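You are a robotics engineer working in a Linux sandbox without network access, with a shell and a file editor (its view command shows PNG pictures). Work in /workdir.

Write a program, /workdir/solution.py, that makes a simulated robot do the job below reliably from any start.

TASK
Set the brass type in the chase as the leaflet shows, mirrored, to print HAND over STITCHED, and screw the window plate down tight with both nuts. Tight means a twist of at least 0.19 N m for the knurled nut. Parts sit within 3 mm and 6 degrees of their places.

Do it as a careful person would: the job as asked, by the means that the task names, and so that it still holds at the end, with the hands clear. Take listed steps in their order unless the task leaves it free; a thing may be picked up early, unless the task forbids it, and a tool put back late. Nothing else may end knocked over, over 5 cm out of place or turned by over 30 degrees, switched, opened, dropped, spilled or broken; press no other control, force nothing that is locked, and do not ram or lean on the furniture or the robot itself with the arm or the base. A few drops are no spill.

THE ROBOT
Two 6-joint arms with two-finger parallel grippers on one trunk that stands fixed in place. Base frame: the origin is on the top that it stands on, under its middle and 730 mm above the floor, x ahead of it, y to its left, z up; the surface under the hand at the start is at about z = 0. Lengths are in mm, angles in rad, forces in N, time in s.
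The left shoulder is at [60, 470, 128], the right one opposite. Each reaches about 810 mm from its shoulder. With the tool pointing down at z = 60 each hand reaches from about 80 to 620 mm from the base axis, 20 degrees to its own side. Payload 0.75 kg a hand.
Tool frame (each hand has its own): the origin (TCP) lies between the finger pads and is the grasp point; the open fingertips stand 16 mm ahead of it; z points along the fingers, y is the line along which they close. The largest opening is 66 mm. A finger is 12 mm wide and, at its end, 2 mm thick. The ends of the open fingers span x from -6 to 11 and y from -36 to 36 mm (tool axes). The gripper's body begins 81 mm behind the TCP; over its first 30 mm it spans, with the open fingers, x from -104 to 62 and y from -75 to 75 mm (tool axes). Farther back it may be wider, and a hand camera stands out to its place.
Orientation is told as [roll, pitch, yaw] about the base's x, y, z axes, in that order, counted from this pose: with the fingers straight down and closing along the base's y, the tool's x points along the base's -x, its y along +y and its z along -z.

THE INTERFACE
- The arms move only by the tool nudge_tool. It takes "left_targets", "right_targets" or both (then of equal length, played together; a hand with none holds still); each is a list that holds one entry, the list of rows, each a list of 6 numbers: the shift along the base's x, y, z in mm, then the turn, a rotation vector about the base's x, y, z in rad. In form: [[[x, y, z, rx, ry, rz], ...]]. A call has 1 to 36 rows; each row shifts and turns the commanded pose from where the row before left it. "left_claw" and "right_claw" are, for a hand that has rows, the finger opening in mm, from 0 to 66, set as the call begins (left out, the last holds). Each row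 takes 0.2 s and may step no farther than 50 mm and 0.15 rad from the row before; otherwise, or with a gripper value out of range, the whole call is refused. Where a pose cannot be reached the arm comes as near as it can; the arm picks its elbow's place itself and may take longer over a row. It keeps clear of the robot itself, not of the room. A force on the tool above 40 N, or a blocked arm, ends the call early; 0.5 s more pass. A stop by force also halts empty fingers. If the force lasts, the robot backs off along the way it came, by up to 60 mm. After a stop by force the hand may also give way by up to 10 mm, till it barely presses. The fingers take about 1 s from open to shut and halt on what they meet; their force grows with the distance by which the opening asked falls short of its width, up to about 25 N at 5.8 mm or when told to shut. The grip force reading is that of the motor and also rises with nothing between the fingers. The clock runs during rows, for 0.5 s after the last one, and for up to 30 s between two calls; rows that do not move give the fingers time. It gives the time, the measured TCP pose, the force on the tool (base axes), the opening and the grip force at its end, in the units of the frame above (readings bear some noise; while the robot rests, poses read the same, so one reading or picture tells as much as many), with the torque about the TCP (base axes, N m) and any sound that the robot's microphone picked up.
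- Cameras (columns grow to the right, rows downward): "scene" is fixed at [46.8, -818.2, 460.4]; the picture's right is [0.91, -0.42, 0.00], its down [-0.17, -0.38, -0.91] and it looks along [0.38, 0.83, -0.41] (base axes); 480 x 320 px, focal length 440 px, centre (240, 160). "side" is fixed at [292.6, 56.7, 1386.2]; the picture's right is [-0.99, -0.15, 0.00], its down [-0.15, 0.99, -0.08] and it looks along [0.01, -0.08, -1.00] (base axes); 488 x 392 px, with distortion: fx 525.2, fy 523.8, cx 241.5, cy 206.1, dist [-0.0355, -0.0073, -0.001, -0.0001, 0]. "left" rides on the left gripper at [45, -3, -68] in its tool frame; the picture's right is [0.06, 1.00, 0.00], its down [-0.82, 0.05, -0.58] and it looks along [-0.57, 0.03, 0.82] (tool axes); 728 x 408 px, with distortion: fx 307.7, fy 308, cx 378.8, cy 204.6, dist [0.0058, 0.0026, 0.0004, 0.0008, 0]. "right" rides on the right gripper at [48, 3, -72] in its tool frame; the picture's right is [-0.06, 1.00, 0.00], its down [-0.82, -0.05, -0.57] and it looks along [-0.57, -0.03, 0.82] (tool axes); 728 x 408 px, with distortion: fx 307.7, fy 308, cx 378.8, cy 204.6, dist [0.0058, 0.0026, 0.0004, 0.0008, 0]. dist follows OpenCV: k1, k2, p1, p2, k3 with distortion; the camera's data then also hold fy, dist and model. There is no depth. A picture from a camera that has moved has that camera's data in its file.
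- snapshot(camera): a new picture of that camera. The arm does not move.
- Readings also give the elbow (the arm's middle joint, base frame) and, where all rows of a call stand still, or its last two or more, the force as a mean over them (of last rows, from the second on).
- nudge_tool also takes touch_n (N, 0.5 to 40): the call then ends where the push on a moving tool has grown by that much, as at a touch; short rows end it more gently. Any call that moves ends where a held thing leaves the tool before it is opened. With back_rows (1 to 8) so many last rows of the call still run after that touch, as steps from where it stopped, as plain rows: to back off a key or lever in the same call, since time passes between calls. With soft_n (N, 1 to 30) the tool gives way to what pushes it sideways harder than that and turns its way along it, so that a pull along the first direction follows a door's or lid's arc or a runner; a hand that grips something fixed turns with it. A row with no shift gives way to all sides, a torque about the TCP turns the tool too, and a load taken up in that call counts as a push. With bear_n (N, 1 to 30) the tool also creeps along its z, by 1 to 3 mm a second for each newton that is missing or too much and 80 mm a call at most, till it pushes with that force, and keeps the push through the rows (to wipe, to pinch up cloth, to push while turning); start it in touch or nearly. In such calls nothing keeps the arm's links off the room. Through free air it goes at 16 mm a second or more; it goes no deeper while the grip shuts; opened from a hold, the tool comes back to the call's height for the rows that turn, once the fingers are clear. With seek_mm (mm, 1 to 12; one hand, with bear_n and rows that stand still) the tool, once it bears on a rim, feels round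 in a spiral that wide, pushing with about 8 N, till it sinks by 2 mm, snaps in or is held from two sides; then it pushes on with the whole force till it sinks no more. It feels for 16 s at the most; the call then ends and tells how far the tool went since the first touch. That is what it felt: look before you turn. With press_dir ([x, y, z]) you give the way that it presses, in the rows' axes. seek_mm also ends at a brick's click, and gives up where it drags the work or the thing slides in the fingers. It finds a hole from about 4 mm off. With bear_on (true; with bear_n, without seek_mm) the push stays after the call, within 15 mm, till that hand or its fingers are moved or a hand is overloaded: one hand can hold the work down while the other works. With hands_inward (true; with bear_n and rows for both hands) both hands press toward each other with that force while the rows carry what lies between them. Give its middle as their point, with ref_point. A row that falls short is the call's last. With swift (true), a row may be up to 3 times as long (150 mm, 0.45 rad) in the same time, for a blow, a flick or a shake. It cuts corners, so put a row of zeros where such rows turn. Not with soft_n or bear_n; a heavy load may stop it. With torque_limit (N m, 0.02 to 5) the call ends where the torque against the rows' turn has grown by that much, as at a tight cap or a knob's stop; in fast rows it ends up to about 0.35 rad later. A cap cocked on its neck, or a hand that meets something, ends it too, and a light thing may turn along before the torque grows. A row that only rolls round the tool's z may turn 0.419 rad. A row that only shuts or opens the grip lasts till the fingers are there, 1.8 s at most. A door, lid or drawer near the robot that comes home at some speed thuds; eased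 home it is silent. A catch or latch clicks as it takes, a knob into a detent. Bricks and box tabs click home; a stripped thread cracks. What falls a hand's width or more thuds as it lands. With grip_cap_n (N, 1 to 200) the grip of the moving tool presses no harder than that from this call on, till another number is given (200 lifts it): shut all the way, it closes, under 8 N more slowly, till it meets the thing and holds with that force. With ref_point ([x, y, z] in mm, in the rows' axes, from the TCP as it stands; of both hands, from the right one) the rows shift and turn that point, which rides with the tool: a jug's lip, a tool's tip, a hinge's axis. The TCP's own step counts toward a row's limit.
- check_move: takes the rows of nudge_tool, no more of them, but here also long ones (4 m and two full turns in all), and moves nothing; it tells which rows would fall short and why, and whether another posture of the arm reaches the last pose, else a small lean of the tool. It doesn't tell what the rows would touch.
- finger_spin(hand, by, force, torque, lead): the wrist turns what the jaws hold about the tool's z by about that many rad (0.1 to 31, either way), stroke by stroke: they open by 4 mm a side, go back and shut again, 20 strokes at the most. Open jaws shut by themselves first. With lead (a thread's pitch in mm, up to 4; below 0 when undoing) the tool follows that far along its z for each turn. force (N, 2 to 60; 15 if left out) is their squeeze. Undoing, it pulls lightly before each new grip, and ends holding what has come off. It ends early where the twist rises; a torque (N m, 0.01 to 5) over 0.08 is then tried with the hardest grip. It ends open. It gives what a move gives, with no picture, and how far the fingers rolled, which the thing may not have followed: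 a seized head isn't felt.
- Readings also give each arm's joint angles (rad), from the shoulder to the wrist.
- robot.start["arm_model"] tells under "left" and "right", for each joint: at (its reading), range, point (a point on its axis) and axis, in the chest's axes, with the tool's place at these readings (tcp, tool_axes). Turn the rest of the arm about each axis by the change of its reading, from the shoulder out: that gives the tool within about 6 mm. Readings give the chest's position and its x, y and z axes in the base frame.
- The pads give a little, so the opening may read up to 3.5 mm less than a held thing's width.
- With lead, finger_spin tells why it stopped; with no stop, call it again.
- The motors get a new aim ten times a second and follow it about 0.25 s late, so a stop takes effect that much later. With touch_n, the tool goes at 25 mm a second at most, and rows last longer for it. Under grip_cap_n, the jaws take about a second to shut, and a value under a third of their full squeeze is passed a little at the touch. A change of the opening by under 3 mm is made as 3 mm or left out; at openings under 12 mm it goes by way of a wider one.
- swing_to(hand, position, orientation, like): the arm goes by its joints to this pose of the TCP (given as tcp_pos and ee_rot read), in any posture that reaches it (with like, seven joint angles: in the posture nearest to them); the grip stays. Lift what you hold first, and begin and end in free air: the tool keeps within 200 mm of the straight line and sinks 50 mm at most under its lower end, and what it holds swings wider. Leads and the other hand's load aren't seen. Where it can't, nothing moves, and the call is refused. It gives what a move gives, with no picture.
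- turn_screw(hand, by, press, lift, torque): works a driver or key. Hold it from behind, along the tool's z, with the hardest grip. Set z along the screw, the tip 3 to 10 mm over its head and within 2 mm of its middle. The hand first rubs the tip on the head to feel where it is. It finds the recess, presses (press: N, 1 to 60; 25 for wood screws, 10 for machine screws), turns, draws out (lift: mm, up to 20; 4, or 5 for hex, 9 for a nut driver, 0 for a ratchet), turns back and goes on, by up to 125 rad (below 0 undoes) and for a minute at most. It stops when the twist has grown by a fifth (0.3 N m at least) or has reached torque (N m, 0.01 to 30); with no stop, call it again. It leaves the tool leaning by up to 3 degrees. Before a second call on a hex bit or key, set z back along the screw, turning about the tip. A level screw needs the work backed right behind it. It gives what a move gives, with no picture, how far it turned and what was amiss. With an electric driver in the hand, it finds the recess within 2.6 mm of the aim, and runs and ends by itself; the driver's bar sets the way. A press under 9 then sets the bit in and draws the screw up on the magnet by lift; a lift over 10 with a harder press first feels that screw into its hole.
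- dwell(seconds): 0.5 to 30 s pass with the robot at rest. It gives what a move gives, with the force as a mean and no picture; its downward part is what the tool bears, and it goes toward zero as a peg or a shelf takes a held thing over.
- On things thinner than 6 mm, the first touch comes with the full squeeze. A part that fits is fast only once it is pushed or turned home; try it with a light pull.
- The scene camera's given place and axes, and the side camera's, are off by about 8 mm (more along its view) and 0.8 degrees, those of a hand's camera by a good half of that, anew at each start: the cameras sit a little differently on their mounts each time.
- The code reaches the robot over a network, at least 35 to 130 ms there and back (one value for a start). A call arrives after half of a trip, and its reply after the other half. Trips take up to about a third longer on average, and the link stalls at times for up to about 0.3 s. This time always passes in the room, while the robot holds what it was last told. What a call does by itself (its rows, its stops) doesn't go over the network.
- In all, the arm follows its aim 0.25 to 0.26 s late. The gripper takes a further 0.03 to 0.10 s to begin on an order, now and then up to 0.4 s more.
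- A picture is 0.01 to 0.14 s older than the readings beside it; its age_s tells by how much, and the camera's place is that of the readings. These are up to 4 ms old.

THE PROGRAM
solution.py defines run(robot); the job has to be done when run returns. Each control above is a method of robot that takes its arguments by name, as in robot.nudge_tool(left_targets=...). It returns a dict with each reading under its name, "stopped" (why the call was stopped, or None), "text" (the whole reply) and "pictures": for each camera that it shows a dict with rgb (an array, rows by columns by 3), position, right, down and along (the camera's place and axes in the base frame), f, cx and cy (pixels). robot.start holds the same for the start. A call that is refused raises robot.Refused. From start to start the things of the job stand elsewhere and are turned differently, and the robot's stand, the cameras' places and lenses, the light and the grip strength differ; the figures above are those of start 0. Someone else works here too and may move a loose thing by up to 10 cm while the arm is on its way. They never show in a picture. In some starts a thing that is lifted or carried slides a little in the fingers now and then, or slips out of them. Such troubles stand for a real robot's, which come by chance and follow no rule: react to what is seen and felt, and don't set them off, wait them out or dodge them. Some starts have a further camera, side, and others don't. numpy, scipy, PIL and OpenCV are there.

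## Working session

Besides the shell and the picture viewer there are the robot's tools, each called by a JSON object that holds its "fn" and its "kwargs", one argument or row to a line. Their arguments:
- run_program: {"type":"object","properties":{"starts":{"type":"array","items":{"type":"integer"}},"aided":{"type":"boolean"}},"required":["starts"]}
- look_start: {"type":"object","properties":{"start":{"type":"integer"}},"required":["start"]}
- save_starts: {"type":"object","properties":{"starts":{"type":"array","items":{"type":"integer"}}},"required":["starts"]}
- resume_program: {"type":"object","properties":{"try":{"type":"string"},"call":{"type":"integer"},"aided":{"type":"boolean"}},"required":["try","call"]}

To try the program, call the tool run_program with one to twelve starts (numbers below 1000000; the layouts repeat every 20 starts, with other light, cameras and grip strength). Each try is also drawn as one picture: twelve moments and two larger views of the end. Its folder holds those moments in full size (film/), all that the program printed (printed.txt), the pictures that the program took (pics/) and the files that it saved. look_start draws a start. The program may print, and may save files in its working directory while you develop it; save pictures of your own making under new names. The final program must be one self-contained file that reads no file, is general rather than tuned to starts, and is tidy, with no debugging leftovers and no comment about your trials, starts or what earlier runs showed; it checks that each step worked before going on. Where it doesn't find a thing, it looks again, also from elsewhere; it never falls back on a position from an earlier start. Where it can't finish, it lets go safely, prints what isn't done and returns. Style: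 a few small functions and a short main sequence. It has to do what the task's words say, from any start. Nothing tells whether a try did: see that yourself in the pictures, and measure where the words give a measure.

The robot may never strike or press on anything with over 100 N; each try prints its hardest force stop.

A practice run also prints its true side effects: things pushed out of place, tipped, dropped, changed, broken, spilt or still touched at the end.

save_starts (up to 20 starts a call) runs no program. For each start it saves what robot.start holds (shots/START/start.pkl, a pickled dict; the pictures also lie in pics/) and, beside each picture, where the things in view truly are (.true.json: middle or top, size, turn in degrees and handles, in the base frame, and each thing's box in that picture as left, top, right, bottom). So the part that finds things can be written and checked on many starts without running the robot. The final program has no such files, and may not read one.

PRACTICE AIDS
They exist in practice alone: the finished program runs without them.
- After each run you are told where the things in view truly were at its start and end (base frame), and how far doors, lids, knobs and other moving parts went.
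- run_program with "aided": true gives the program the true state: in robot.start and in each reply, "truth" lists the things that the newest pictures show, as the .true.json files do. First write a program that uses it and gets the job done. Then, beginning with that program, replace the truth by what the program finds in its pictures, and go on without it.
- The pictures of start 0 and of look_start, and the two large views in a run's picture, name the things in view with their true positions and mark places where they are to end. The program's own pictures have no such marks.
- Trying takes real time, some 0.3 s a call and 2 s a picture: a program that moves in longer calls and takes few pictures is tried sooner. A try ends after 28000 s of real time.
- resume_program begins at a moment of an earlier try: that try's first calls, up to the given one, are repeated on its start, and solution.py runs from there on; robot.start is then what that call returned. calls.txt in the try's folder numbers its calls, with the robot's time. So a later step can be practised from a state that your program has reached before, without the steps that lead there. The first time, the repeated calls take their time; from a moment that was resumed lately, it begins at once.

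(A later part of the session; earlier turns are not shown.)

View /workdir/view/m_side.png

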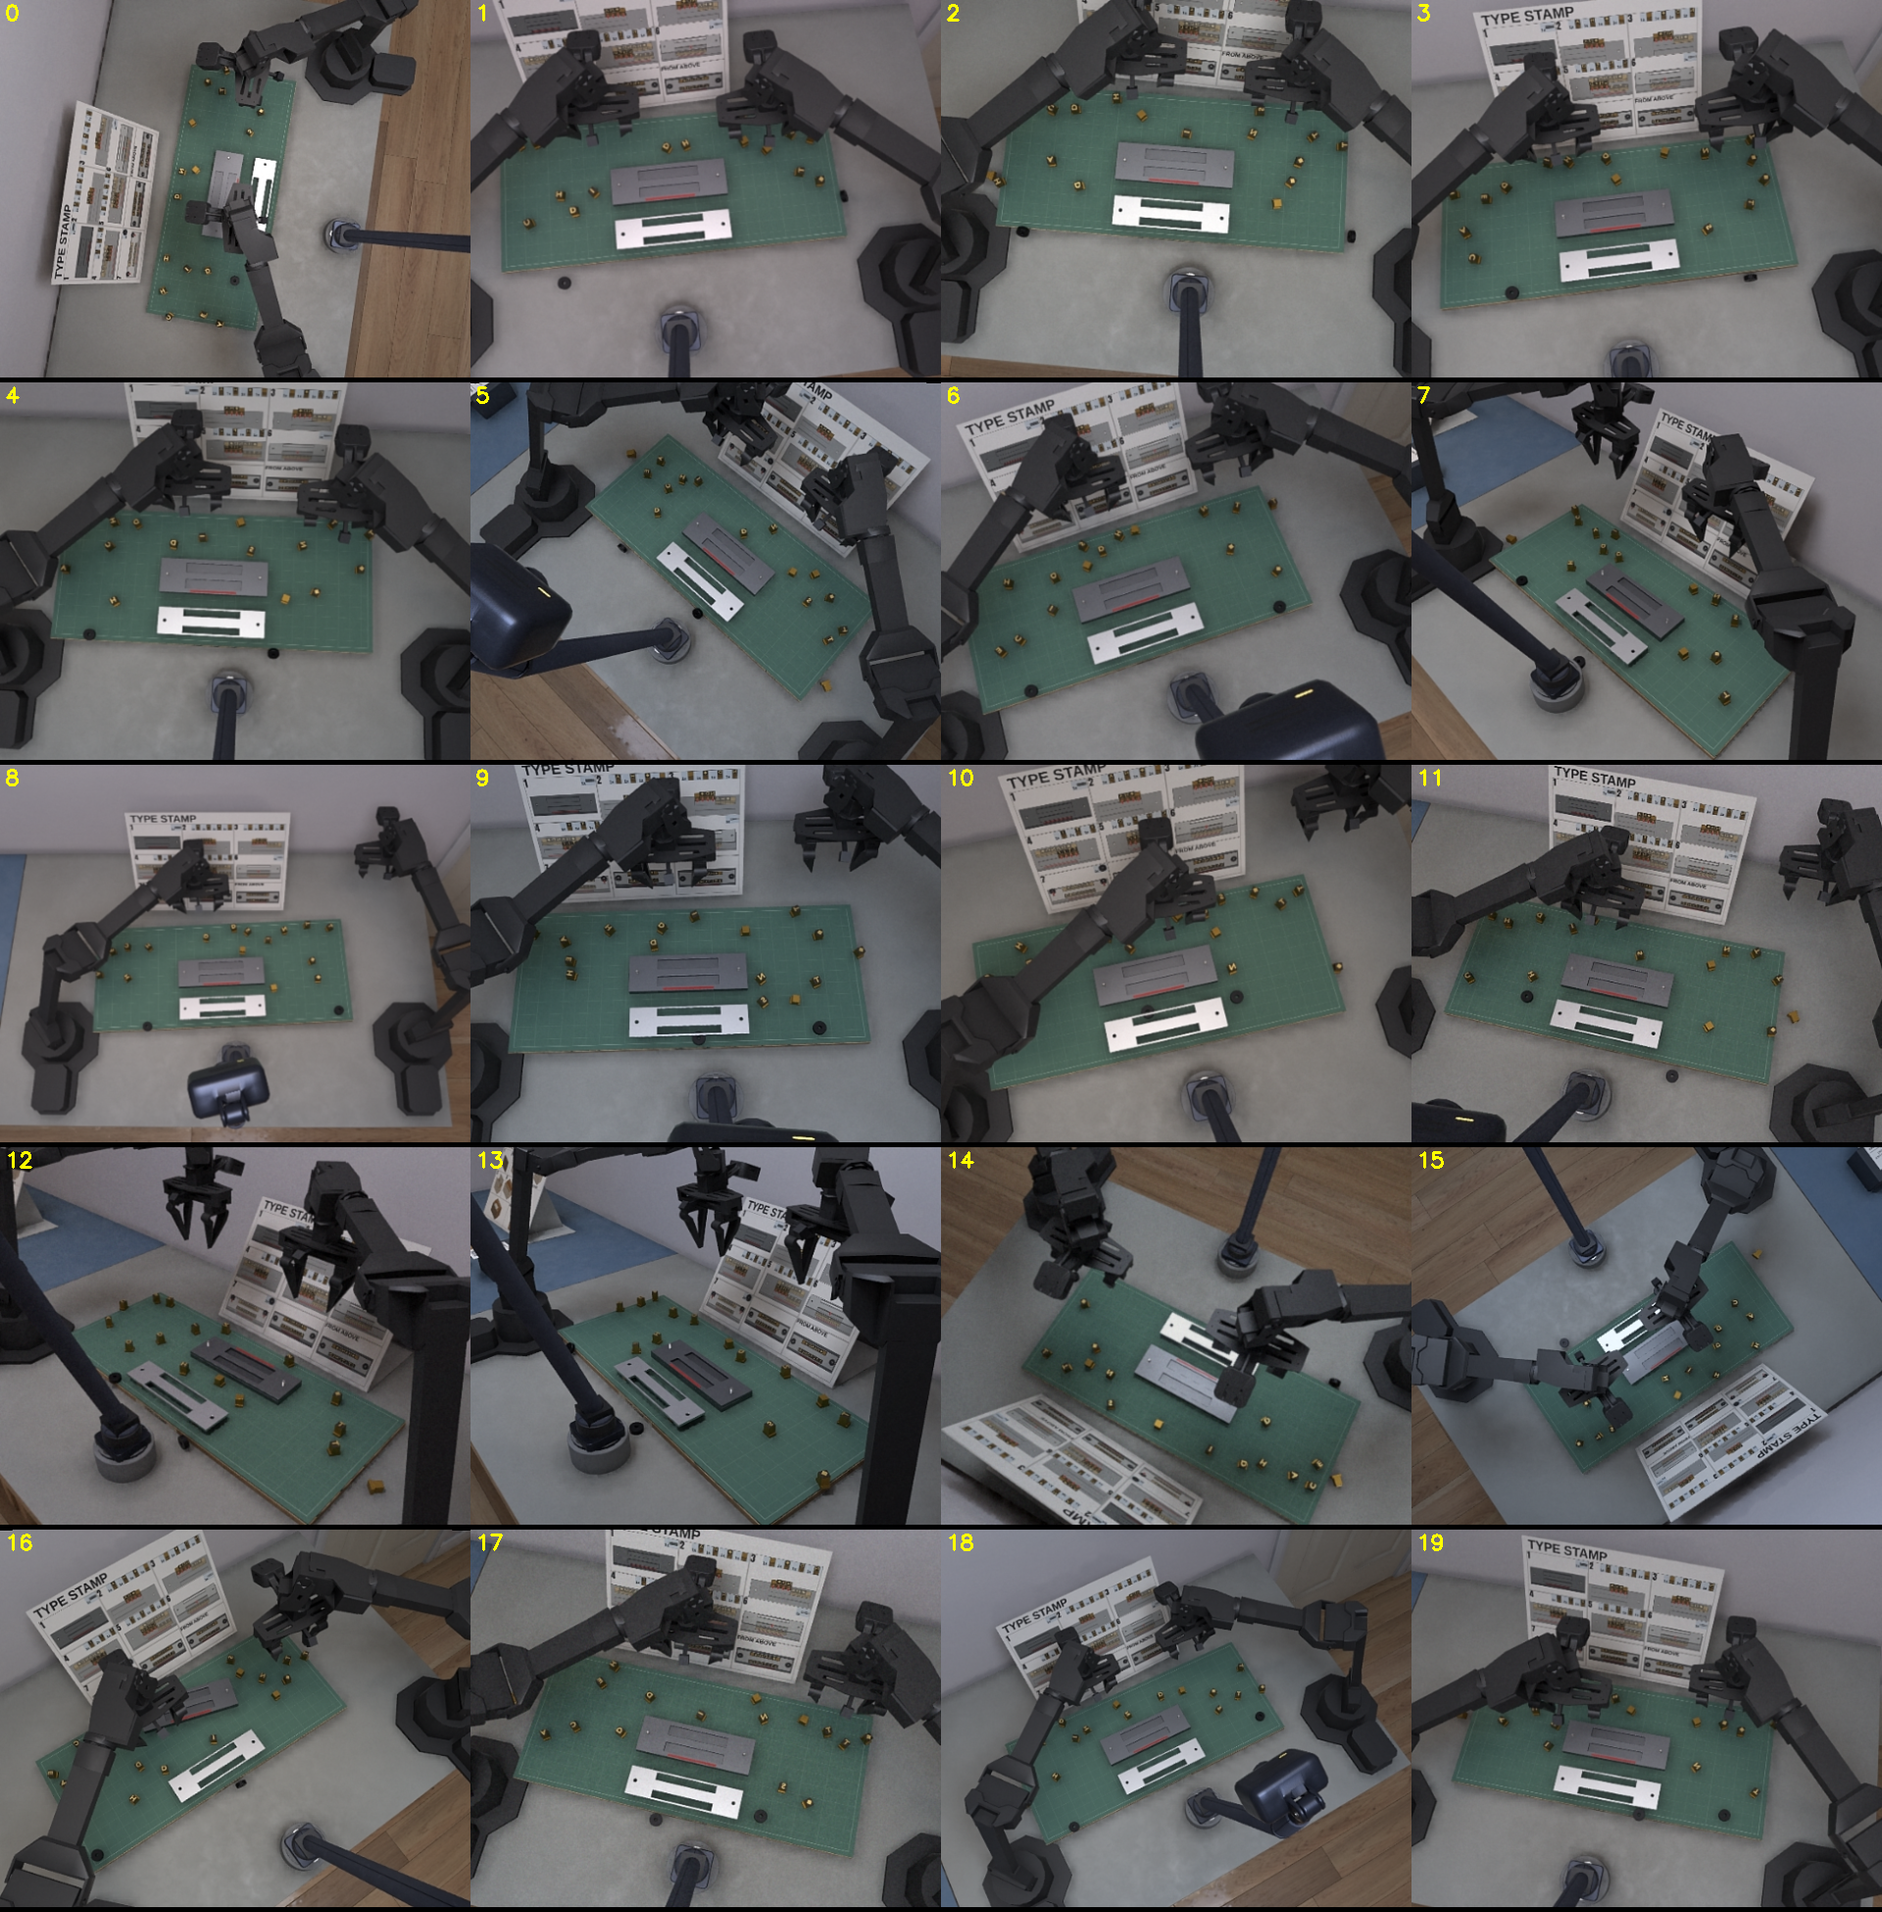

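View /workdir/view/m_scene.png

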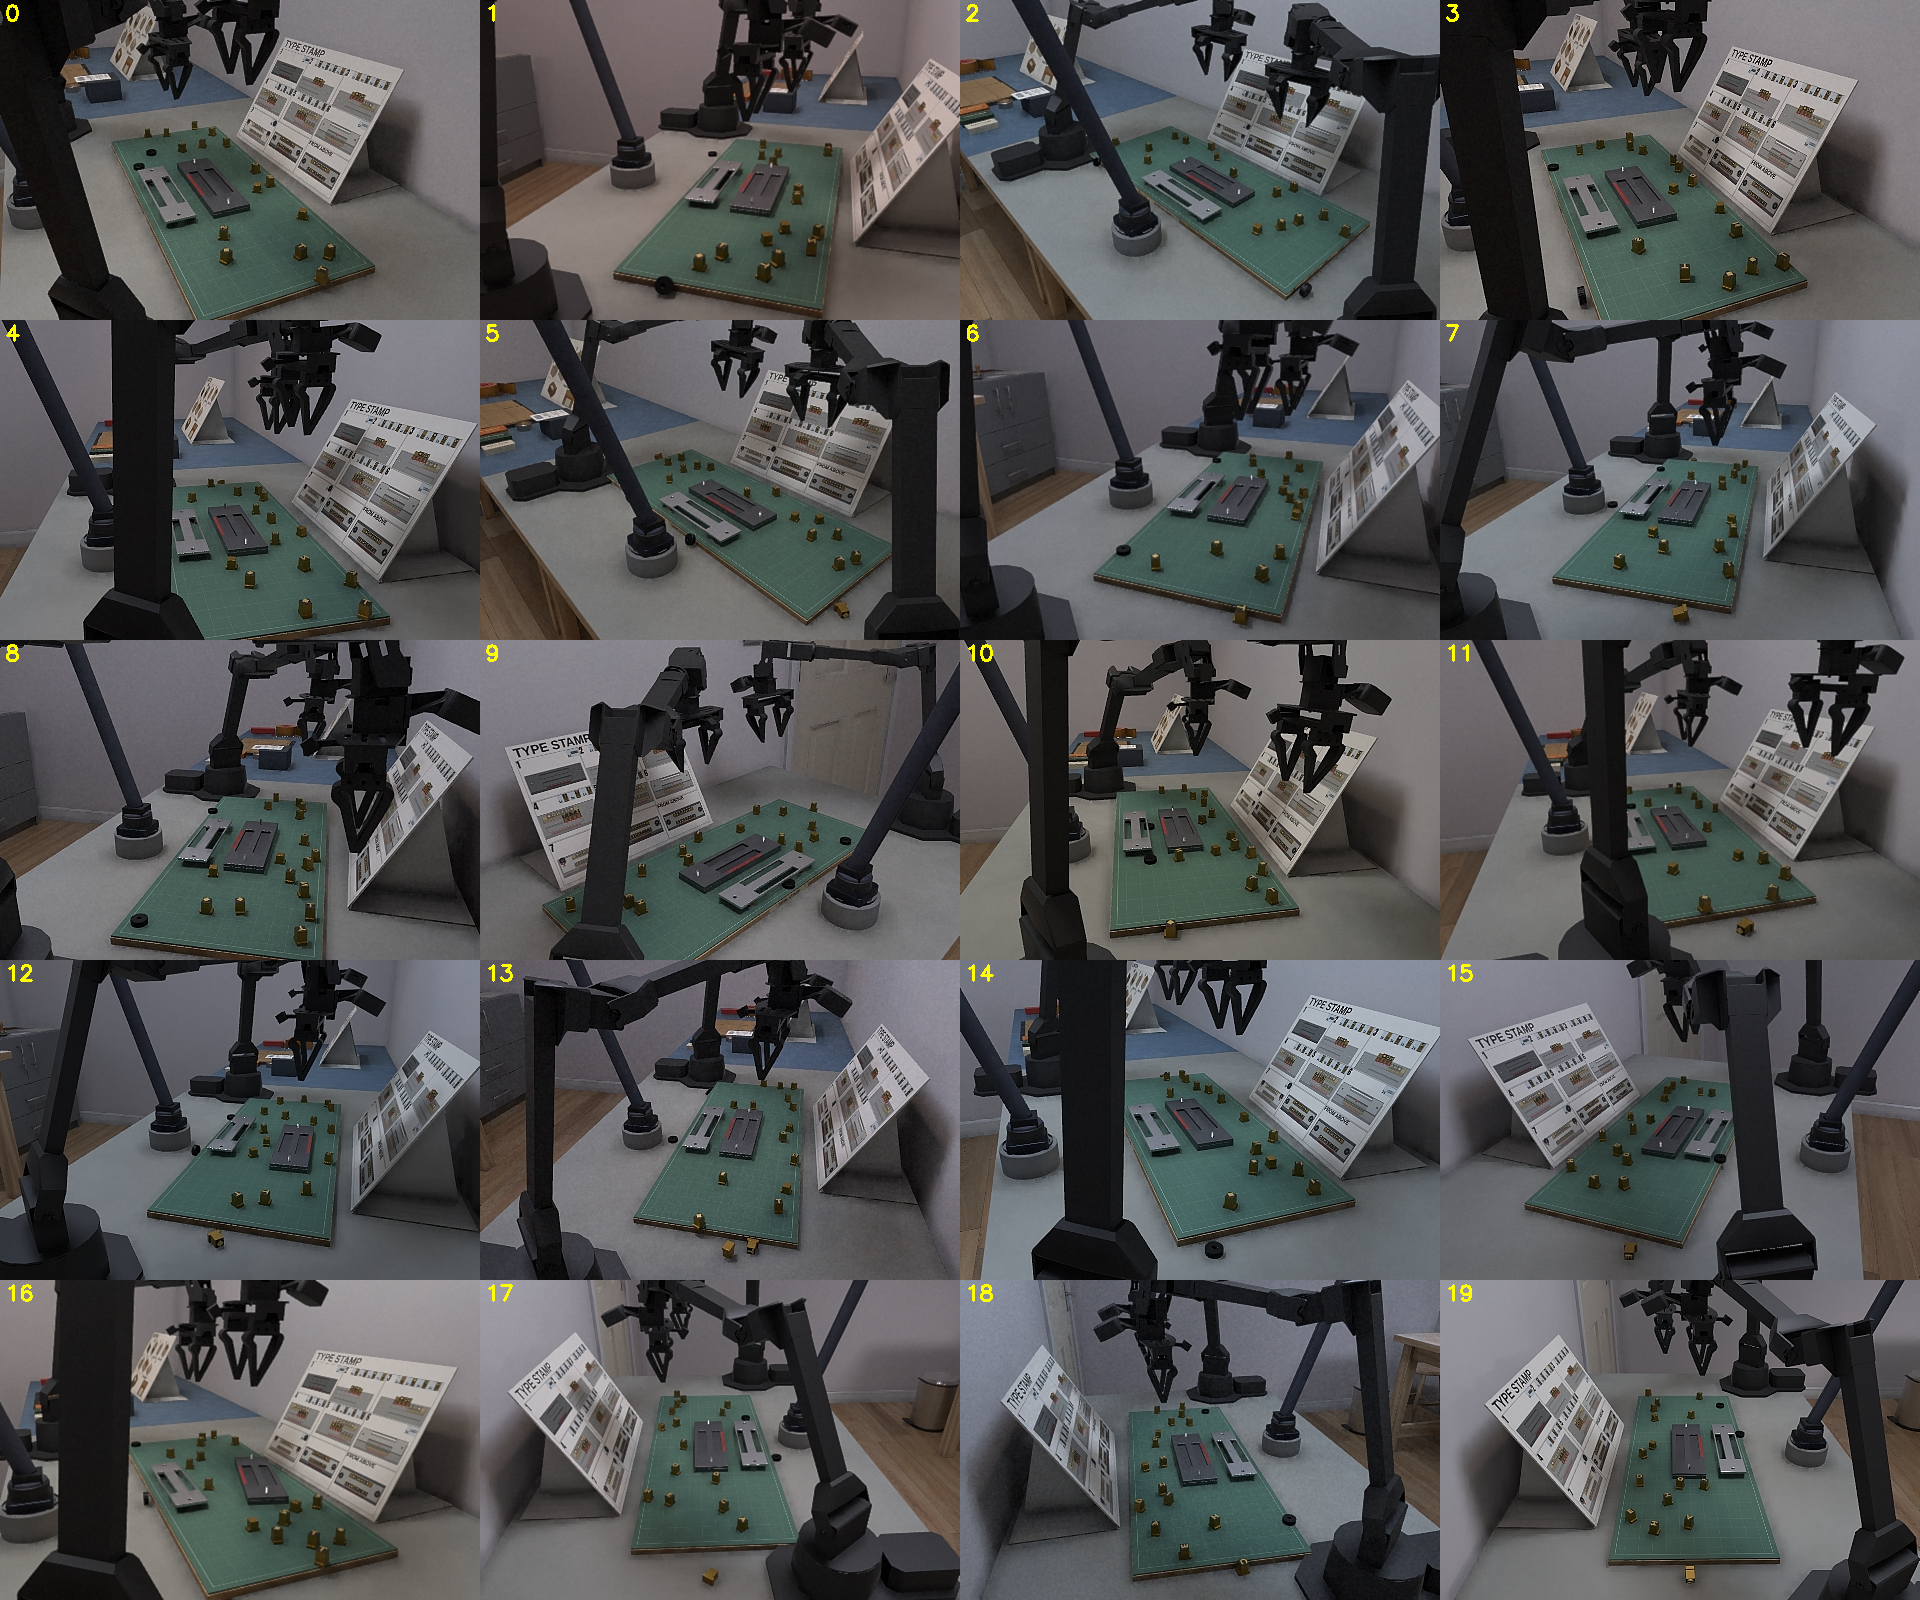

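```bash
cd /workdir; cat > tab.py <<'E'
import json,glob
for s in range(20):
    th={}
    for f in glob.glob(f'shots/{s}/pics/*.true.json'):
        for t in json.load(open(f))['things']:
            th[(t['name'],tuple(t['centre']))]=t
    print('---',s,len(th))
    out=[]
    for k,t in sorted(th.items()):
        n=t['name'].replace('letter ','').replace(' block','').replace('blank spacing','_').replace('lozenge','<>')
        c=t['centre']
        out.append(f"{n}({c[0]:.0f},{c[1]:.0f}"+(f",z{c[2]:.0f},tilt{t['tilt']}" if t['tilt'] or c[2]<24 else '')+(f",yaw{t['yaw']:.0f}" if len(n)>2 else '')+(str(t['size']) if len(n)>2 and 'chase' not in n else '')+')')
    print(' '.join(out))
E
python3 tab.py
```

```text
--- 0 16
_(421,-116) _(451,-243) a(290,284) c(426,287) d(344,149) d(458,-35) e(338,267) h(454,221) h(459,134) i(400,153) n(457,-105) s(291,-241) t(382,-406) t(384,-344) <>(427,-363) type chase(337,-60,yaw-91)
--- 1 16
_(350,-214) _(372,-168) a(414,265) c(242,284) d(258,191) d(374,-6) e(413,301) h(294,218) h(376,-46) i(294,151) n(422,-223) s(428,-170) t(293,-275) t(365,-310) <>(378,-269) type chase(300,-4,yaw-90)
--- 2 16
_(189,-162) _(348,122) a(239,294) c(346,305) d(192,234) d(350,258) e(203,424,z7,tilt90) h(187,394) h(379,176) i(317,28) n(327,-105) s(376,-118) t(316,-289) t(332,-229) <>(235,-188) type chase(250,46,yaw-90)
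--- 3 16
_(376,-15) _(425,-124) a(299,296) c(242,278) d(387,212) d(426,1) e(366,253) h(386,319) h(428,80) i(433,123) n(412,-208) s(244,-184) t(284,-278) t(432,-313) <>(383,-305) type chase(302,-2,yaw-90)
--- 4 16
_(210,-112) _(378,-7) a(254,375) c(310,282) d(321,139) d(365,225) h(187,259) h(366,277) i(339,76) n(330,-146) s(314,-33) t(363,-296) t(384,-213) <>(226,-177) <>(282,-274) type chase(250,46,yaw-90)
--- 5 16
_(317,-99) _(350,-142) a(320,343) c(276,272) d(210,245) d(313,52) e(270,341) h(289,425,z9,tilt101) h(320,264) i(343,231) n(372,7) s(285,-171) t(247,-263) t(287,-273) <>(168,-326,z7,tilt90) type chase(250,46,yaw-90)
--- 6 16
_(330,118) _(377,-2) a(302,390) c(219,291) d(326,190) d(353,79) e(208,332) h(345,286) h(376,35) i(259,212) n(372,-159) s(377,115) t(347,-316,z12,tilt0) t(357,-231) <>(268,-182) type chase(250,46,yaw-90)
--- 7 16
_(220,-127) _(366,-29) a(337,268) c(337,336) d(310,210) d(318,164) e(359,375) h(183,423,z7,tilt90) h(219,223) i(368,230) n(376,-86) s(358,-151) t(199,-248) t(385,-226) <>(329,-331,z9,tilt101) type chase(250,46,yaw-90)
--- 8 16
_(199,-102) _(309,-18) a(234,376) c(317,304) d(345,84) d(375,8) e(303,345) h(226,298) h(317,245) i(339,-89) n(368,-135) s(364,-32) t(377,-264) t(384,-200) <>(226,-223) type chase(243,41,yaw-87)
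--- 9 16
_(187,-163) _(339,-74) a(326,298) c(348,364) d(313,115) d(351,98) e(282,284) h(252,280) h(350,207) i(376,30) n(233,-98) s(185,-99) t(223,-207) t(381,-182) <>(284,-303) type chase(250,46,yaw-90)
--- 10 16
_(310,-91) _(361,-24) a(240,358) c(313,367) d(349,122) d(355,-77) e(326,281) h(347,215) h(365,296) i(316,84) n(231,-104) s(378,-118) t(341,-235) t(361,-279) <>(377,-189) type chase(250,46,yaw-90)
--- 11 16
_(191,-214) _(328,-195) a(343,315) c(186,313) d(360,204) d(382,84) e(333,377,z9,tilt101) h(219,179) h(331,271) i(349,124) n(368,-222) s(317,-38) t(325,-343) t(378,-288) <>(209,-343) type chase(250,-4,yaw-90)
--- 12 16
_(223,-53) _(238,15) a(212,353) c(282,392) d(185,238) d(251,212) e(358,358) h(215,93) h(370,320) i(331,185) n(379,135) s(383,-45) t(243,-251) t(287,-233) <>(235,-338,z7,tilt90) type chase(303,10,yaw92)
--- 13 16
_(371,99) _(374,-161) a(376,393) c(331,389) d(356,44) d(377,230) e(275,398) h(261,215) h(359,290) i(204,210) n(387,-53) s(242,-155) t(323,-310,z7,tilt90) t(361,-220) <>(225,-288) type chase(254,57,yaw-91)
--- 14 16
_(406,-171) _(451,30) a(413,324) c(416,364) d(338,229) d(442,223) e(369,360) h(377,412,z7,tilt90) h(421,257) i(447,150) n(404,-117) s(462,-81) t(430,-270) t(438,-211) <>(366,-179) type chase(341,44,yaw-91)
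--- 15 16
_(430,-161) _(468,-24) a(405,261) c(350,247) d(382,169) d(418,141) e(272,384,z7,tilt90) h(478,227) h(482,93) i(430,40) n(413,-24) s(444,-219) t(314,-238) t(441,-261) <>(426,-313) type chase(335,6,yaw91)
--- 16 16
_(325,-164) _(425,-127) a(413,364) c(483,296) d(316,158) d(356,203) e(452,378) h(296,251) h(394,317) i(315,25) n(382,-165) s(469,-128) t(373,-291) t(387,-246) <>(430,-252) type chase(425,28,yaw-106)
--- 17 16
_(339,-158) _(364,-54) a(193,358) c(223,302) d(232,206) d(320,166) e(329,276) h(256,458,z7,tilt90) h(372,259) i(303,52) n(324,-76) s(190,-140) t(306,-249) t(324,-210) <>(169,-195) type chase(238,48,yaw-91)
--- 18 16
_(315,-112) _(365,65) a(365,292) c(238,397,z12,tilt0) d(329,-52) d(389,218) e(326,360) h(259,296) h(338,170) i(330,206) n(322,53) s(215,-171) t(227,-240) t(297,-291) <>(212,-308) type chase(250,38,yaw-92)
--- 19 16
_(388,-173) _(388,-20) a(307,266) c(309,375,z9,tilt101) d(321,144) d(409,133) e(419,247) h(348,198) h(372,281) i(269,148) n(282,-189) s(410,22) t(249,-324) t(416,-353) <>(393,-235) type chase(300,-4,yaw-90)
```

```bash
cd /workdir; cat > base0.py <<'E'
import numpy as np, cv2, pickle, time
from scipy.spatial.transform import Rotation as Rot
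R0=np.diag([-1.,1,-1])
def rpy(r,p,y): return Rot.from_euler('xyz',[r,p,y]).as_matrix()@R0
class Bot:
    def __init__(s,robot):
        s.r=robot; s.last=robot.start; s.n=0; s.log=[]
    def pose(s,h): return np.array(s.last[h+'_tcp_pos'],float), rpy(*s.last[h+'_ee_rot'])
    def rows(s,h,p,R,step=40,astep=0.13):
        p0,Rm=s.pose(h); d=np.array(p,float)-p0; w=Rot.from_matrix(R@Rm.T).as_rotvec()
        n=int(max(1,np.ceil(np.linalg.norm(d)/step),np.ceil(np.linalg.norm(w)/astep)))
        return [list(map(float,np.r_[d,w]/n))]*n
    def go(s,h,p,R,**k):
        t=time.time()
        s.last=s.r.nudge_tool(**{h+'_targets':[s.rows(h,p,R)]},**k)
        q,Q=s.pose(h)
        print(h,'go',np.round(p,1),'err',np.round(q-p,1),np.round(np.degrees(Rot.from_matrix(Q@R.T).as_rotvec()),2),s.last['stopped'],list(s.last['pictures']),'t',s.last['time'],'real %.2f'%(time.time()-t),'F',s.last[h+'_wrist_force'])
        return s.last
    def snap(s,c,name=None):
        t=time.time()
        s.last=s.r.snapshot(camera=c); s.n+=1
        pickle.dump(s.last,open(f'snap_{s.n:03d}.pkl','wb'))
        print('snap',s.n,c,'real %.2f'%(time.time()-t),s.last['time'])
        return s.last['pictures'][c]
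E
cat base0.py > solution.py; cat >> solution.py <<'E'
def run(robot):
    b=Bot(robot)
    print([m for m in dir(robot) if not m.startswith('_')])
    b.go('right',[300,-350,300],rpy(0,0,0))
    print(b.last['text'])
    b.go('left',[420,60,230],rpy(0,-0.3,0)); b.snap('left')
    b.go('left',[470,90,200],rpy(0,-0.3,0)); b.snap('left')
    b.go('left',[470,-30,200],rpy(0,-0.3,0)); b.snap('left')
    b.go('left',[470,-120,200],rpy(0,-0.3,0)); b.snap('left')
    b.go('left',[460,-100,120],rpy(0,-0.3,0)); b.snap('left')
    b.go('left',[460,0,120],rpy(0,-0.3,0)); b.snap('left')
    b.go('left',[460,100,120],rpy(0,-0.3,0)); b.snap('left')
    b.go('left',[300,0,150],rpy(0,0.3,0)); b.snap('left')
    b.go('left',[200,0,120],rpy(0,0.3,0)); b.snap('left')
    print(b.last['text'])
    print(b.last.get('truth'))
E
```

```text
(no output)
```

{"fn": "run_program", "kwargs": {
  "starts": [1],
  "aided": true
}}

```text
start 1: the program crashed; ended at 3 s after 3 calls; force stops 0; side effects: none; picture: runs/003_start1/film.png
truly, at the start (base frame, mm): type chase middle [300.0, -4.0, 29.0], turned -90.0 degrees; letter a block middle [414.0, 265.0, 27.0], turned 107.0 degrees; letter c block middle [242.0, 284.0, 27.0], turned -156.0 degrees; letter d block middle [374.0, -6.0, 27.0], turned 148.0 degrees; letter d block middle [258.0, 191.0, 27.0], turned 98.0 degrees; letter e block middle [413.0, 301.0, 27.0], turned 127.0 degrees; letter h block middle [294.0, 218.0, 27.0], turned 82.0 degrees; letter h block middle [376.0, -46.0, 27.0], turned -68.0 degrees; letter i block middle [294.0, 151.0, 27.0], turned 131.0 degrees; letter n block middle [422.0, -223.0, 27.0], turned -173.0 degrees; letter s block middle [428.0, -170.0, 27.0], turned -23.0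 degrees; letter t block middle [293.0, -275.0, 27.0], turned -15.0 degrees; letter t block middle [365.0, -310.0, 27.0], turned -113.0 degrees; blank spacing block middle [350.0, -214.0, 25.0], turned 33.0 degrees; blank spacing block middle [372.0, -168.0, 25.0], turned 114.0 degrees; lozenge block middle [378.0, -269.0, 27.0], turned 139.0 degrees
truly, at the end (base frame, mm): type chase middle [300.0, -4.0, 29.0], turned -90.0 degrees; letter a block middle [414.0, 265.0, 27.0], turned 107.0 degrees; letter c block middle [242.0, 284.0, 27.0], turned -156.0 degrees; letter d block middle [374.0, -6.0, 27.0], turned 148.0 degrees; letter d block middle [258.0, 191.0, 27.0], turned 98.0 degrees; letter e block middle [413.0, 301.0, 27.0], turned 127.0 degrees; letter h block middle [294.0, 218.0, 27.0], turned 82.0 degrees; letter h block middle [376.0, -46.0, 27.0], turned -68.0 degrees; letter i block middle [294.0, 151.0, 27.0], turned 131.0 degrees; letter n block middle [422.0, -223.0, 27.0], turned -173.0 degrees; letter s block middle [428.0, -170.0, 27.0], turned -23.0 degrees; letter t block middle [293.0, -275.0, 27.0], turned -15.0 degrees; letter t block middle [365.0, -310.0, 27.0], turned -113.0 degrees; blank spacing block middle [350.0, -214.0, 25.0], turned 33.0 degrees; blank spacing block middle [372.0, -168.0, 25.0], turned 114.0 degrees; lozenge block middle [378.0, -269.0, 27.0], turned 139.0 degrees
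['Refused', 'start']
right go [ 300 -350  300] err [3.8 2.5 2.2] [0.29 0.23 0.23] None [] t 1.6 real 1.27 F [3.9, 2.1, 2.4]
time: 1.6
left_tcp_pos: [341.7, 94.3, 227.2]
left_ee_rot: [0.01, 0.005, -0.002]
left_wrist_force: [3.4, -3.3, 3.0]
left_moment: [0.1, 0.06, 0.03]
left_opening: 66.0
left_finger_force: 0.1
left_joint angles: [0.929, 0.417, 0.0, 0.99, -0.002, 1.747, 0.927]
left_elbow: [165.1, 329.0, 378.1]
right_tcp_pos: [303.8, -347.5, 302.2]
right_ee_rot: [0.005, 0.004, 0.004]
right_wrist_force: [3.9, 2.1, 2.4]
right_moment: [0.09, -0.13, -0.02]
right_opening: 66.0
right_finger_force: 0.1
right_joint angles: [0.461, -0.257, 0.0, 1.597, 0.007, 1.803, 0.459]
right_elbow: [43.0, -477.9, 433.0]
right joints allow a turn about the tool's z of: [2.443, -3.491]
chest position: [0.0, -0.1, 127.9]
chest axes: [[1.0, 0.0, 0.0], [0.0, 1.0, 0.0], [0.0, 0.0, 1.0]]
left go [420  60 230] err [-3.   1.8  3. ] [0.   0.57 0.  ] None [] t 2.7 real 0.87 F [-4.5, 6.5, -2.8]
Traceback (most recent call last):
  File "solution.py", line 30, in run
    b.go('left',[420,60,230],rpy(0,-0.3,0)); b.snap('left')
                                             ~~~~~~^^^^^^^^
  File "solution.py", line 23, in snap
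    print('snap',s.n,c,'real %.2f'%(time.time()-t),s.last['time'])
                                                   ~~~~~~^^^^^^^^
KeyError: 'time'
```

```bash
cd /workdir; python3 - <<'E'
import pickle
d=pickle.load(open('runs/003_start1/snap_001.pkl','rb')) if __import__('os').path.exists('runs/003_start1/snap_001.pkl') else None
print(d and {k:(v if k not in('pictures','truth') else '...') for k,v in d.items()})
E
ls -R runs/003_start1 | head -40; cat runs/003_start1/calls.txt
python3 - <<'E'
s=open('/workdir/base0.py').read()
s=s.replace("""        s.last=s.r.snapshot(camera=c); s.n+=1
        pickle.dump(s.last,open(f'snap_{s.n:03d}.pkl','wb'))
        print('snap',s.n,c,'real %.2f'%(time.time()-t),s.last['time'])
        return s.last['pictures'][c]""","""        o=s.r.snapshot(camera=c); s.n+=1
        o['readings']={k:v for k,v in s.last.items() if k not in('pictures','arm_model')}
        pickle.dump(o,open(f'snap_{s.n:03d}.pkl','wb'))
        print('snap',s.n,c,'real %.2f'%(time.time()-t))
        return o['pictures'][c]""")
open('/workdir/base0.py','w').write(s)
t=open('/workdir/solution.py').read()
t=t[t.index('def run(robot)'):].replace("    print(b.last['text'])\n","").replace("    print(b.last.get('truth'))\n","")
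open('/workdir/solution.py','w').write(s+t)
E
```

```text
{'stopped': None, 'text': 'taken', 'taken': '', 'truth': '...', 'pictures': '...'}
runs/003_start1:
calls.txt
film
film.png
pics
printed.txt
snap_001.pkl
solution.py

runs/003_start1/film:
00_0s.png
01_0s.png
02_0s.png
03_0s.png
04_0s.png
05_0s.png
06_3s.png
07_3s.png
08_3s.png
09_3s.png
10_3s.png
11_3s.png

runs/003_start1/pics:
000_left.json
000_left.png
000_right.json
000_right.png
000_scene.json
000_scene.png
000_side.json
000_side.png
003_left.json
003_left.png
1 1.6 s nudge_tool
2 2.7 s nudge_tool
3 2.8 s snapshot
```

{"fn": "run_program", "kwargs": {
  "starts": [1],
  "aided": true
}}

```text
start 1: the program ran to its end; ended at 12 s after 19 calls; force stops 0; side effects: none; picture: runs/004_start1/film.png
truly, at the start (base frame, mm): type chase middle [300.0, -4.0, 29.0], turned -90.0 degrees; letter a block middle [414.0, 265.0, 27.0], turned 107.0 degrees; letter c block middle [242.0, 284.0, 27.0], turned -156.0 degrees; letter d block middle [374.0, -6.0, 27.0], turned 148.0 degrees; letter d block middle [258.0, 191.0, 27.0], turned 98.0 degrees; letter e block middle [413.0, 301.0, 27.0], turned 127.0 degrees; letter h block middle [294.0, 218.0, 27.0], turned 82.0 degrees; letter h block middle [376.0, -46.0, 27.0], turned -68.0 degrees; letter i block middle [294.0, 151.0, 27.0], turned 131.0 degrees; letter n block middle [422.0, -223.0, 27.0], turned -173.0 degrees; letter s block middle [428.0, -170.0, 27.0], turned -23.0 degrees; letter t block middle [293.0, -275.0, 27.0], turned -15.0 degrees; letter t block middle [365.0, -310.0, 27.0], turned -113.0 degrees; blank spacing block middle [350.0, -214.0, 25.0], turned 33.0 degrees; blank spacing block middle [372.0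, -168.0, 25.0], turned 114.0 degrees; lozenge block middle [378.0, -269.0, 27.0], turned 139.0 degrees
truly, at the end (base frame, mm): type chase middle [300.0, -4.0, 29.0], turned -90.0 degrees; letter a block middle [414.0, 265.0, 27.0], turned 107.0 degrees; letter c block middle [242.0, 284.0, 27.0], turned -156.0 degrees; letter d block middle [374.0, -6.0, 27.0], turned 148.0 degrees; letter d block middle [258.0, 191.0, 27.0], turned 98.0 degrees; letter e block middle [413.0, 301.0, 27.0], turned 127.0 degrees; letter h block middle [294.0, 218.0, 27.0], turned 82.0 degrees; letter h block middle [376.0, -46.0, 27.0], turned -68.0 degrees; letter i block middle [294.0, 151.0, 27.0], turned 131.0 degrees; letter n block middle [422.0, -223.0, 27.0], turned -173.0 degrees; letter s block middle [428.0, -170.0, 27.0], turned -23.0 degrees; letter t block middle [293.0, -275.0, 27.0], turned -15.0 degrees; letter t block middle [365.0, -310.0, 27.0], turned -113.0 degrees; blank spacing block middle [350.0, -214.0, 25.0], turned 33.0 degrees; blank spacing block middle [372.0, -168.0, 25.0], turned 114.0 degrees; lozenge block middle [378.0, -269.0, 27.0], turned 139.0 degrees
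['Refused', 'start']
right go [ 300 -350  300] err [3.9 2.2 1.6] [0.23 0.29 0.23] None [] t 1.6 real 1.45 F [3.5, 1.8, 1.6]
left go [420  60 230] err [-3.3  2.4  2.7] [0.11 0.46 0.03] None [] t 2.8 real 0.89 F [-4.5, 6.5, -2.6]
snap 1 left real 1.10
left go [470  90 200] err [ 0.7 -1.2  4.2] [-0.65 -0.69  0.02] None [] t 3.9 real 0.77 F [1.1, -1.3, 2.6]
snap 2 left real 0.93
left go [470 -30 200] err [ 2.  81.  -4.4] [-0.27 -0.11  0.03] None [] t 5.2 real 1.32 F [-4.3, 4.7, -1.4]
snap 3 left real 1.43
left go [ 470 -120  200] err [  1.5 170.2  -3. ] [-0.27 -0.23 -0.26] None [] t 6.0 real 0.99 F [-1.6, 3.6, -0.1]
snap 4 left real 0.94
left go [ 460 -100  120] err [ 10.9 147.7  76.5] [-0.38 -0.34 -0.52] None [] t 6.9 real 0.68 F [0.6, 0.2, -0.2]
snap 5 left real 0.97
left go [460   0 120] err [-3.4  2.6 -0.2] [0.11 0.   0.03] None [] t 8.1 real 1.83 F [-1.1, 1.3, 1.3]
snap 6 left real 1.07
left go [460 100 120] err [  2.5  -3.2 -20.3] [1.43 0.97 0.26] None [] t 9.4 real 1.08 F [5.9, -6.3, 0.0]
snap 7 left real 0.98
left go [300   0 150] err [ 4.6  3.8 18.8] [-0.87 -1.78  1.12] None [] t 11.0 real 1.43 F [-5.7, 8.2, -3.4]
snap 8 left real 1.32
left go [200   0 120] err [ -1.2  -0.9 -14. ] [ 1.42  0.81 -0.16] None [] t 12.4 real 0.99 F [3.1, -7.6, 0.1]
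snap 9 left real 0.99
```

```bash
cd /workdir; cat > sheet.py <<'E'
import sys,cv2,numpy as np
# usage: sheet.py out cols scale files...
out,cols,sc=sys.argv[1],int(sys.argv[2]),float(sys.argv[3]); fs=sys.argv[4:]
ims=[]
for f in fs:
    im=cv2.imread(f); im=cv2.resize(im,None,fx=sc,fy=sc,interpolation=cv2.INTER_CUBIC if sc>1 else cv2.INTER_AREA)
    cv2.putText(im,f.split('/')[-1][:-4],(3,14),0,0.5,(0,255,255),1); ims.append(im)
H=max(i.shape[0] for i in ims);W=max(i.shape[1] for i in ims)
ims=[cv2.copyMakeBorder(i,0,H-i.shape[0],0,W-i.shape[1],0) for i in ims]
while len(ims)%cols: ims.append(np.zeros_like(ims[0]))
cv2.imwrite(out,np.vstack([np.hstack(ims[i:i+cols]) for i in range(0,len(ims),cols)]))
E
ls runs/004_start1/pics; python3 sheet.py view/a.png 2 1 $(ls runs/004_start1/pics/0*left.png | sed -n '2p;4p;7p;8p;9p;10p')
python3 - <<'E'
import pickle
for i in (3,4,5):
    d=pickle.load(open(f'/workdir/runs/004_start1/snap_00{i}.pkl','rb'))
    print([l for l in d['readings']['text'].split('\n') if not l.startswith(('right','chest'))])
E
```

```text
000_left.json
000_left.png
000_right.json
000_right.png
000_scene.json
000_scene.png
000_side.json
000_side.png
003_left.json
003_left.png
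005_left.json
005_left.png
008_left.json
008_left.png
010_left.json
010_left.png
012_left.json
012_left.png
014_left.json
014_left.png
016_left.json
016_left.png
019_left.json
019_left.png
021_left.json
021_left.png
['time: 5.2', 'left_tcp_pos: [472.0, 51.0, 195.6]', 'left_ee_rot: [-0.005, -0.302, 0.002]', 'left_wrist_force: [-4.3, 4.7, -1.4]', 'left_moment: [-0.11, -0.06, -0.03]', 'left_opening: 66.0', 'left_finger_force: 0.0', 'left_joint angles: [0.869, 0.873, 0.0, 0.316, -0.229, 1.745, 0.806]', 'left_elbow: [232.8, 264.9, 275.1]', 'left hand out of reach, approached as far as the arm can: row 2 (row 2: the arm is stretched; short by 41.0 mm and 0.0 rad)', "left joints allow a turn about the tool's z of: [3.84, -2.269]"]
['time: 6.0', 'left_tcp_pos: [471.5, 50.2, 197.0]', 'left_ee_rot: [-0.005, -0.304, -0.003]', 'left_wrist_force: [-1.6, 3.6, -0.1]', 'left_moment: [-0.14, -0.08, -0.01]', 'left_opening: 66.0', 'left_finger_force: 0.0', 'left_joint angles: [0.871, 0.899, 0.0, 0.26, -0.23, 1.773, 0.796]', 'left_elbow: [234.9, 262.1, 268.1]', 'left hand out of reach, approached as far as the arm can: row 1 (row 1: the arm is stretched; short by 34.0 mm and 0.0 rad)', "left joints allow a turn about the tool's z of: [3.84, -2.269]"]
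['time: 6.9', 'left_tcp_pos: [470.9, 47.7, 196.5]', 'left_ee_rot: [-0.007, -0.306, -0.007]', 'left_wrist_force: [0.6, 0.2, -0.2]', 'left_moment: [0.06, 0.15, 0.01]', 'left_opening: 66.0', 'left_finger_force: 0.0', 'left_joint angles: [0.876, 0.927, 0.0, 0.209, -0.232, 1.794, 0.791]', 'left_elbow: [235.8, 258.0, 260.8]', 'left hand out of reach, approached as far as the arm can: row 1 (row 1: the arm is stretched; short by 30.0 mm and 0.0 rad)', "left joints allow a turn about the tool's z of: [3.84, -2.269]"]
```

View /workdir/view/a.png

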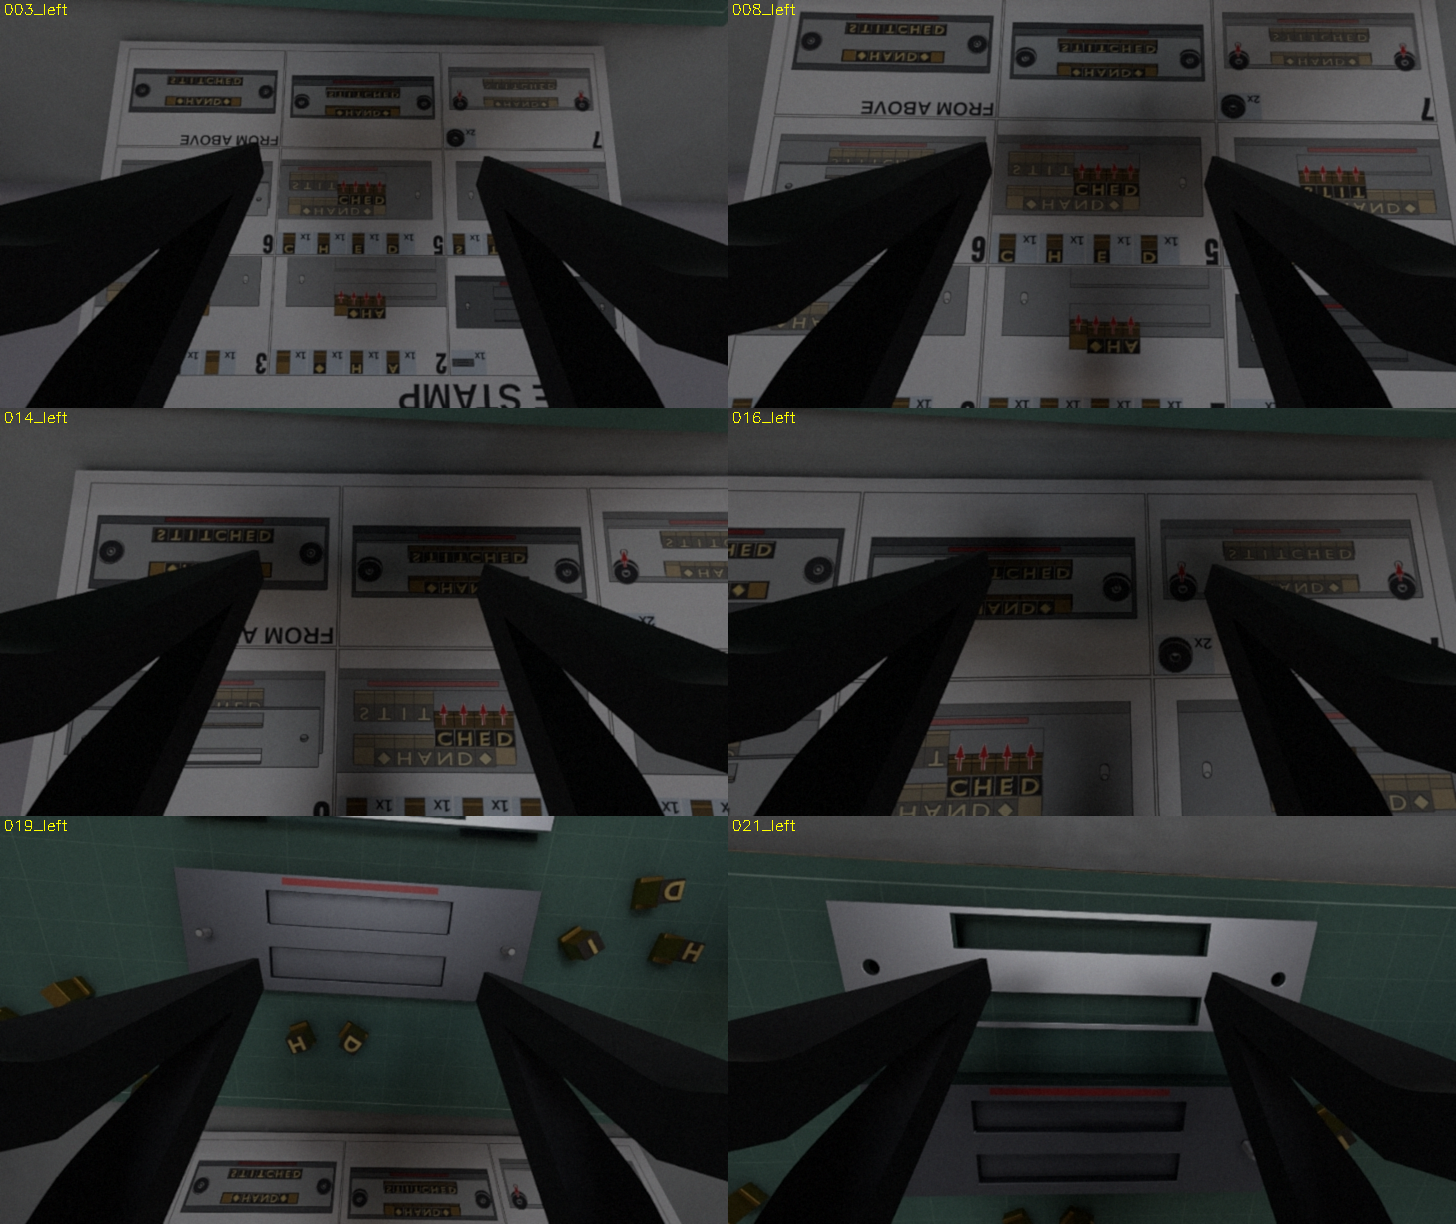

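```bash
cd /workdir; python3 - <<'E'
import cv2,numpy as np
def g(f,box,s):
    im=cv2.imread(f)[::-1,::-1]; x0,y0,x1,y1=box
    im=cv2.resize(im[y0:y1,x0:x1],None,fx=s,fy=s,interpolation=cv2.INTER_CUBIC)
    return np.clip(255*(im/150.)**0.8,0,255).astype(np.uint8)
a=g('runs/004_start1/pics/014_left.png',(0,0,728,370),2)
b=g('runs/004_start1/pics/008_left.png',(0,0,728,408),2)
cv2.imwrite('view/a.png',np.vstack([b,a]))
E
```

```text
(no output)
```

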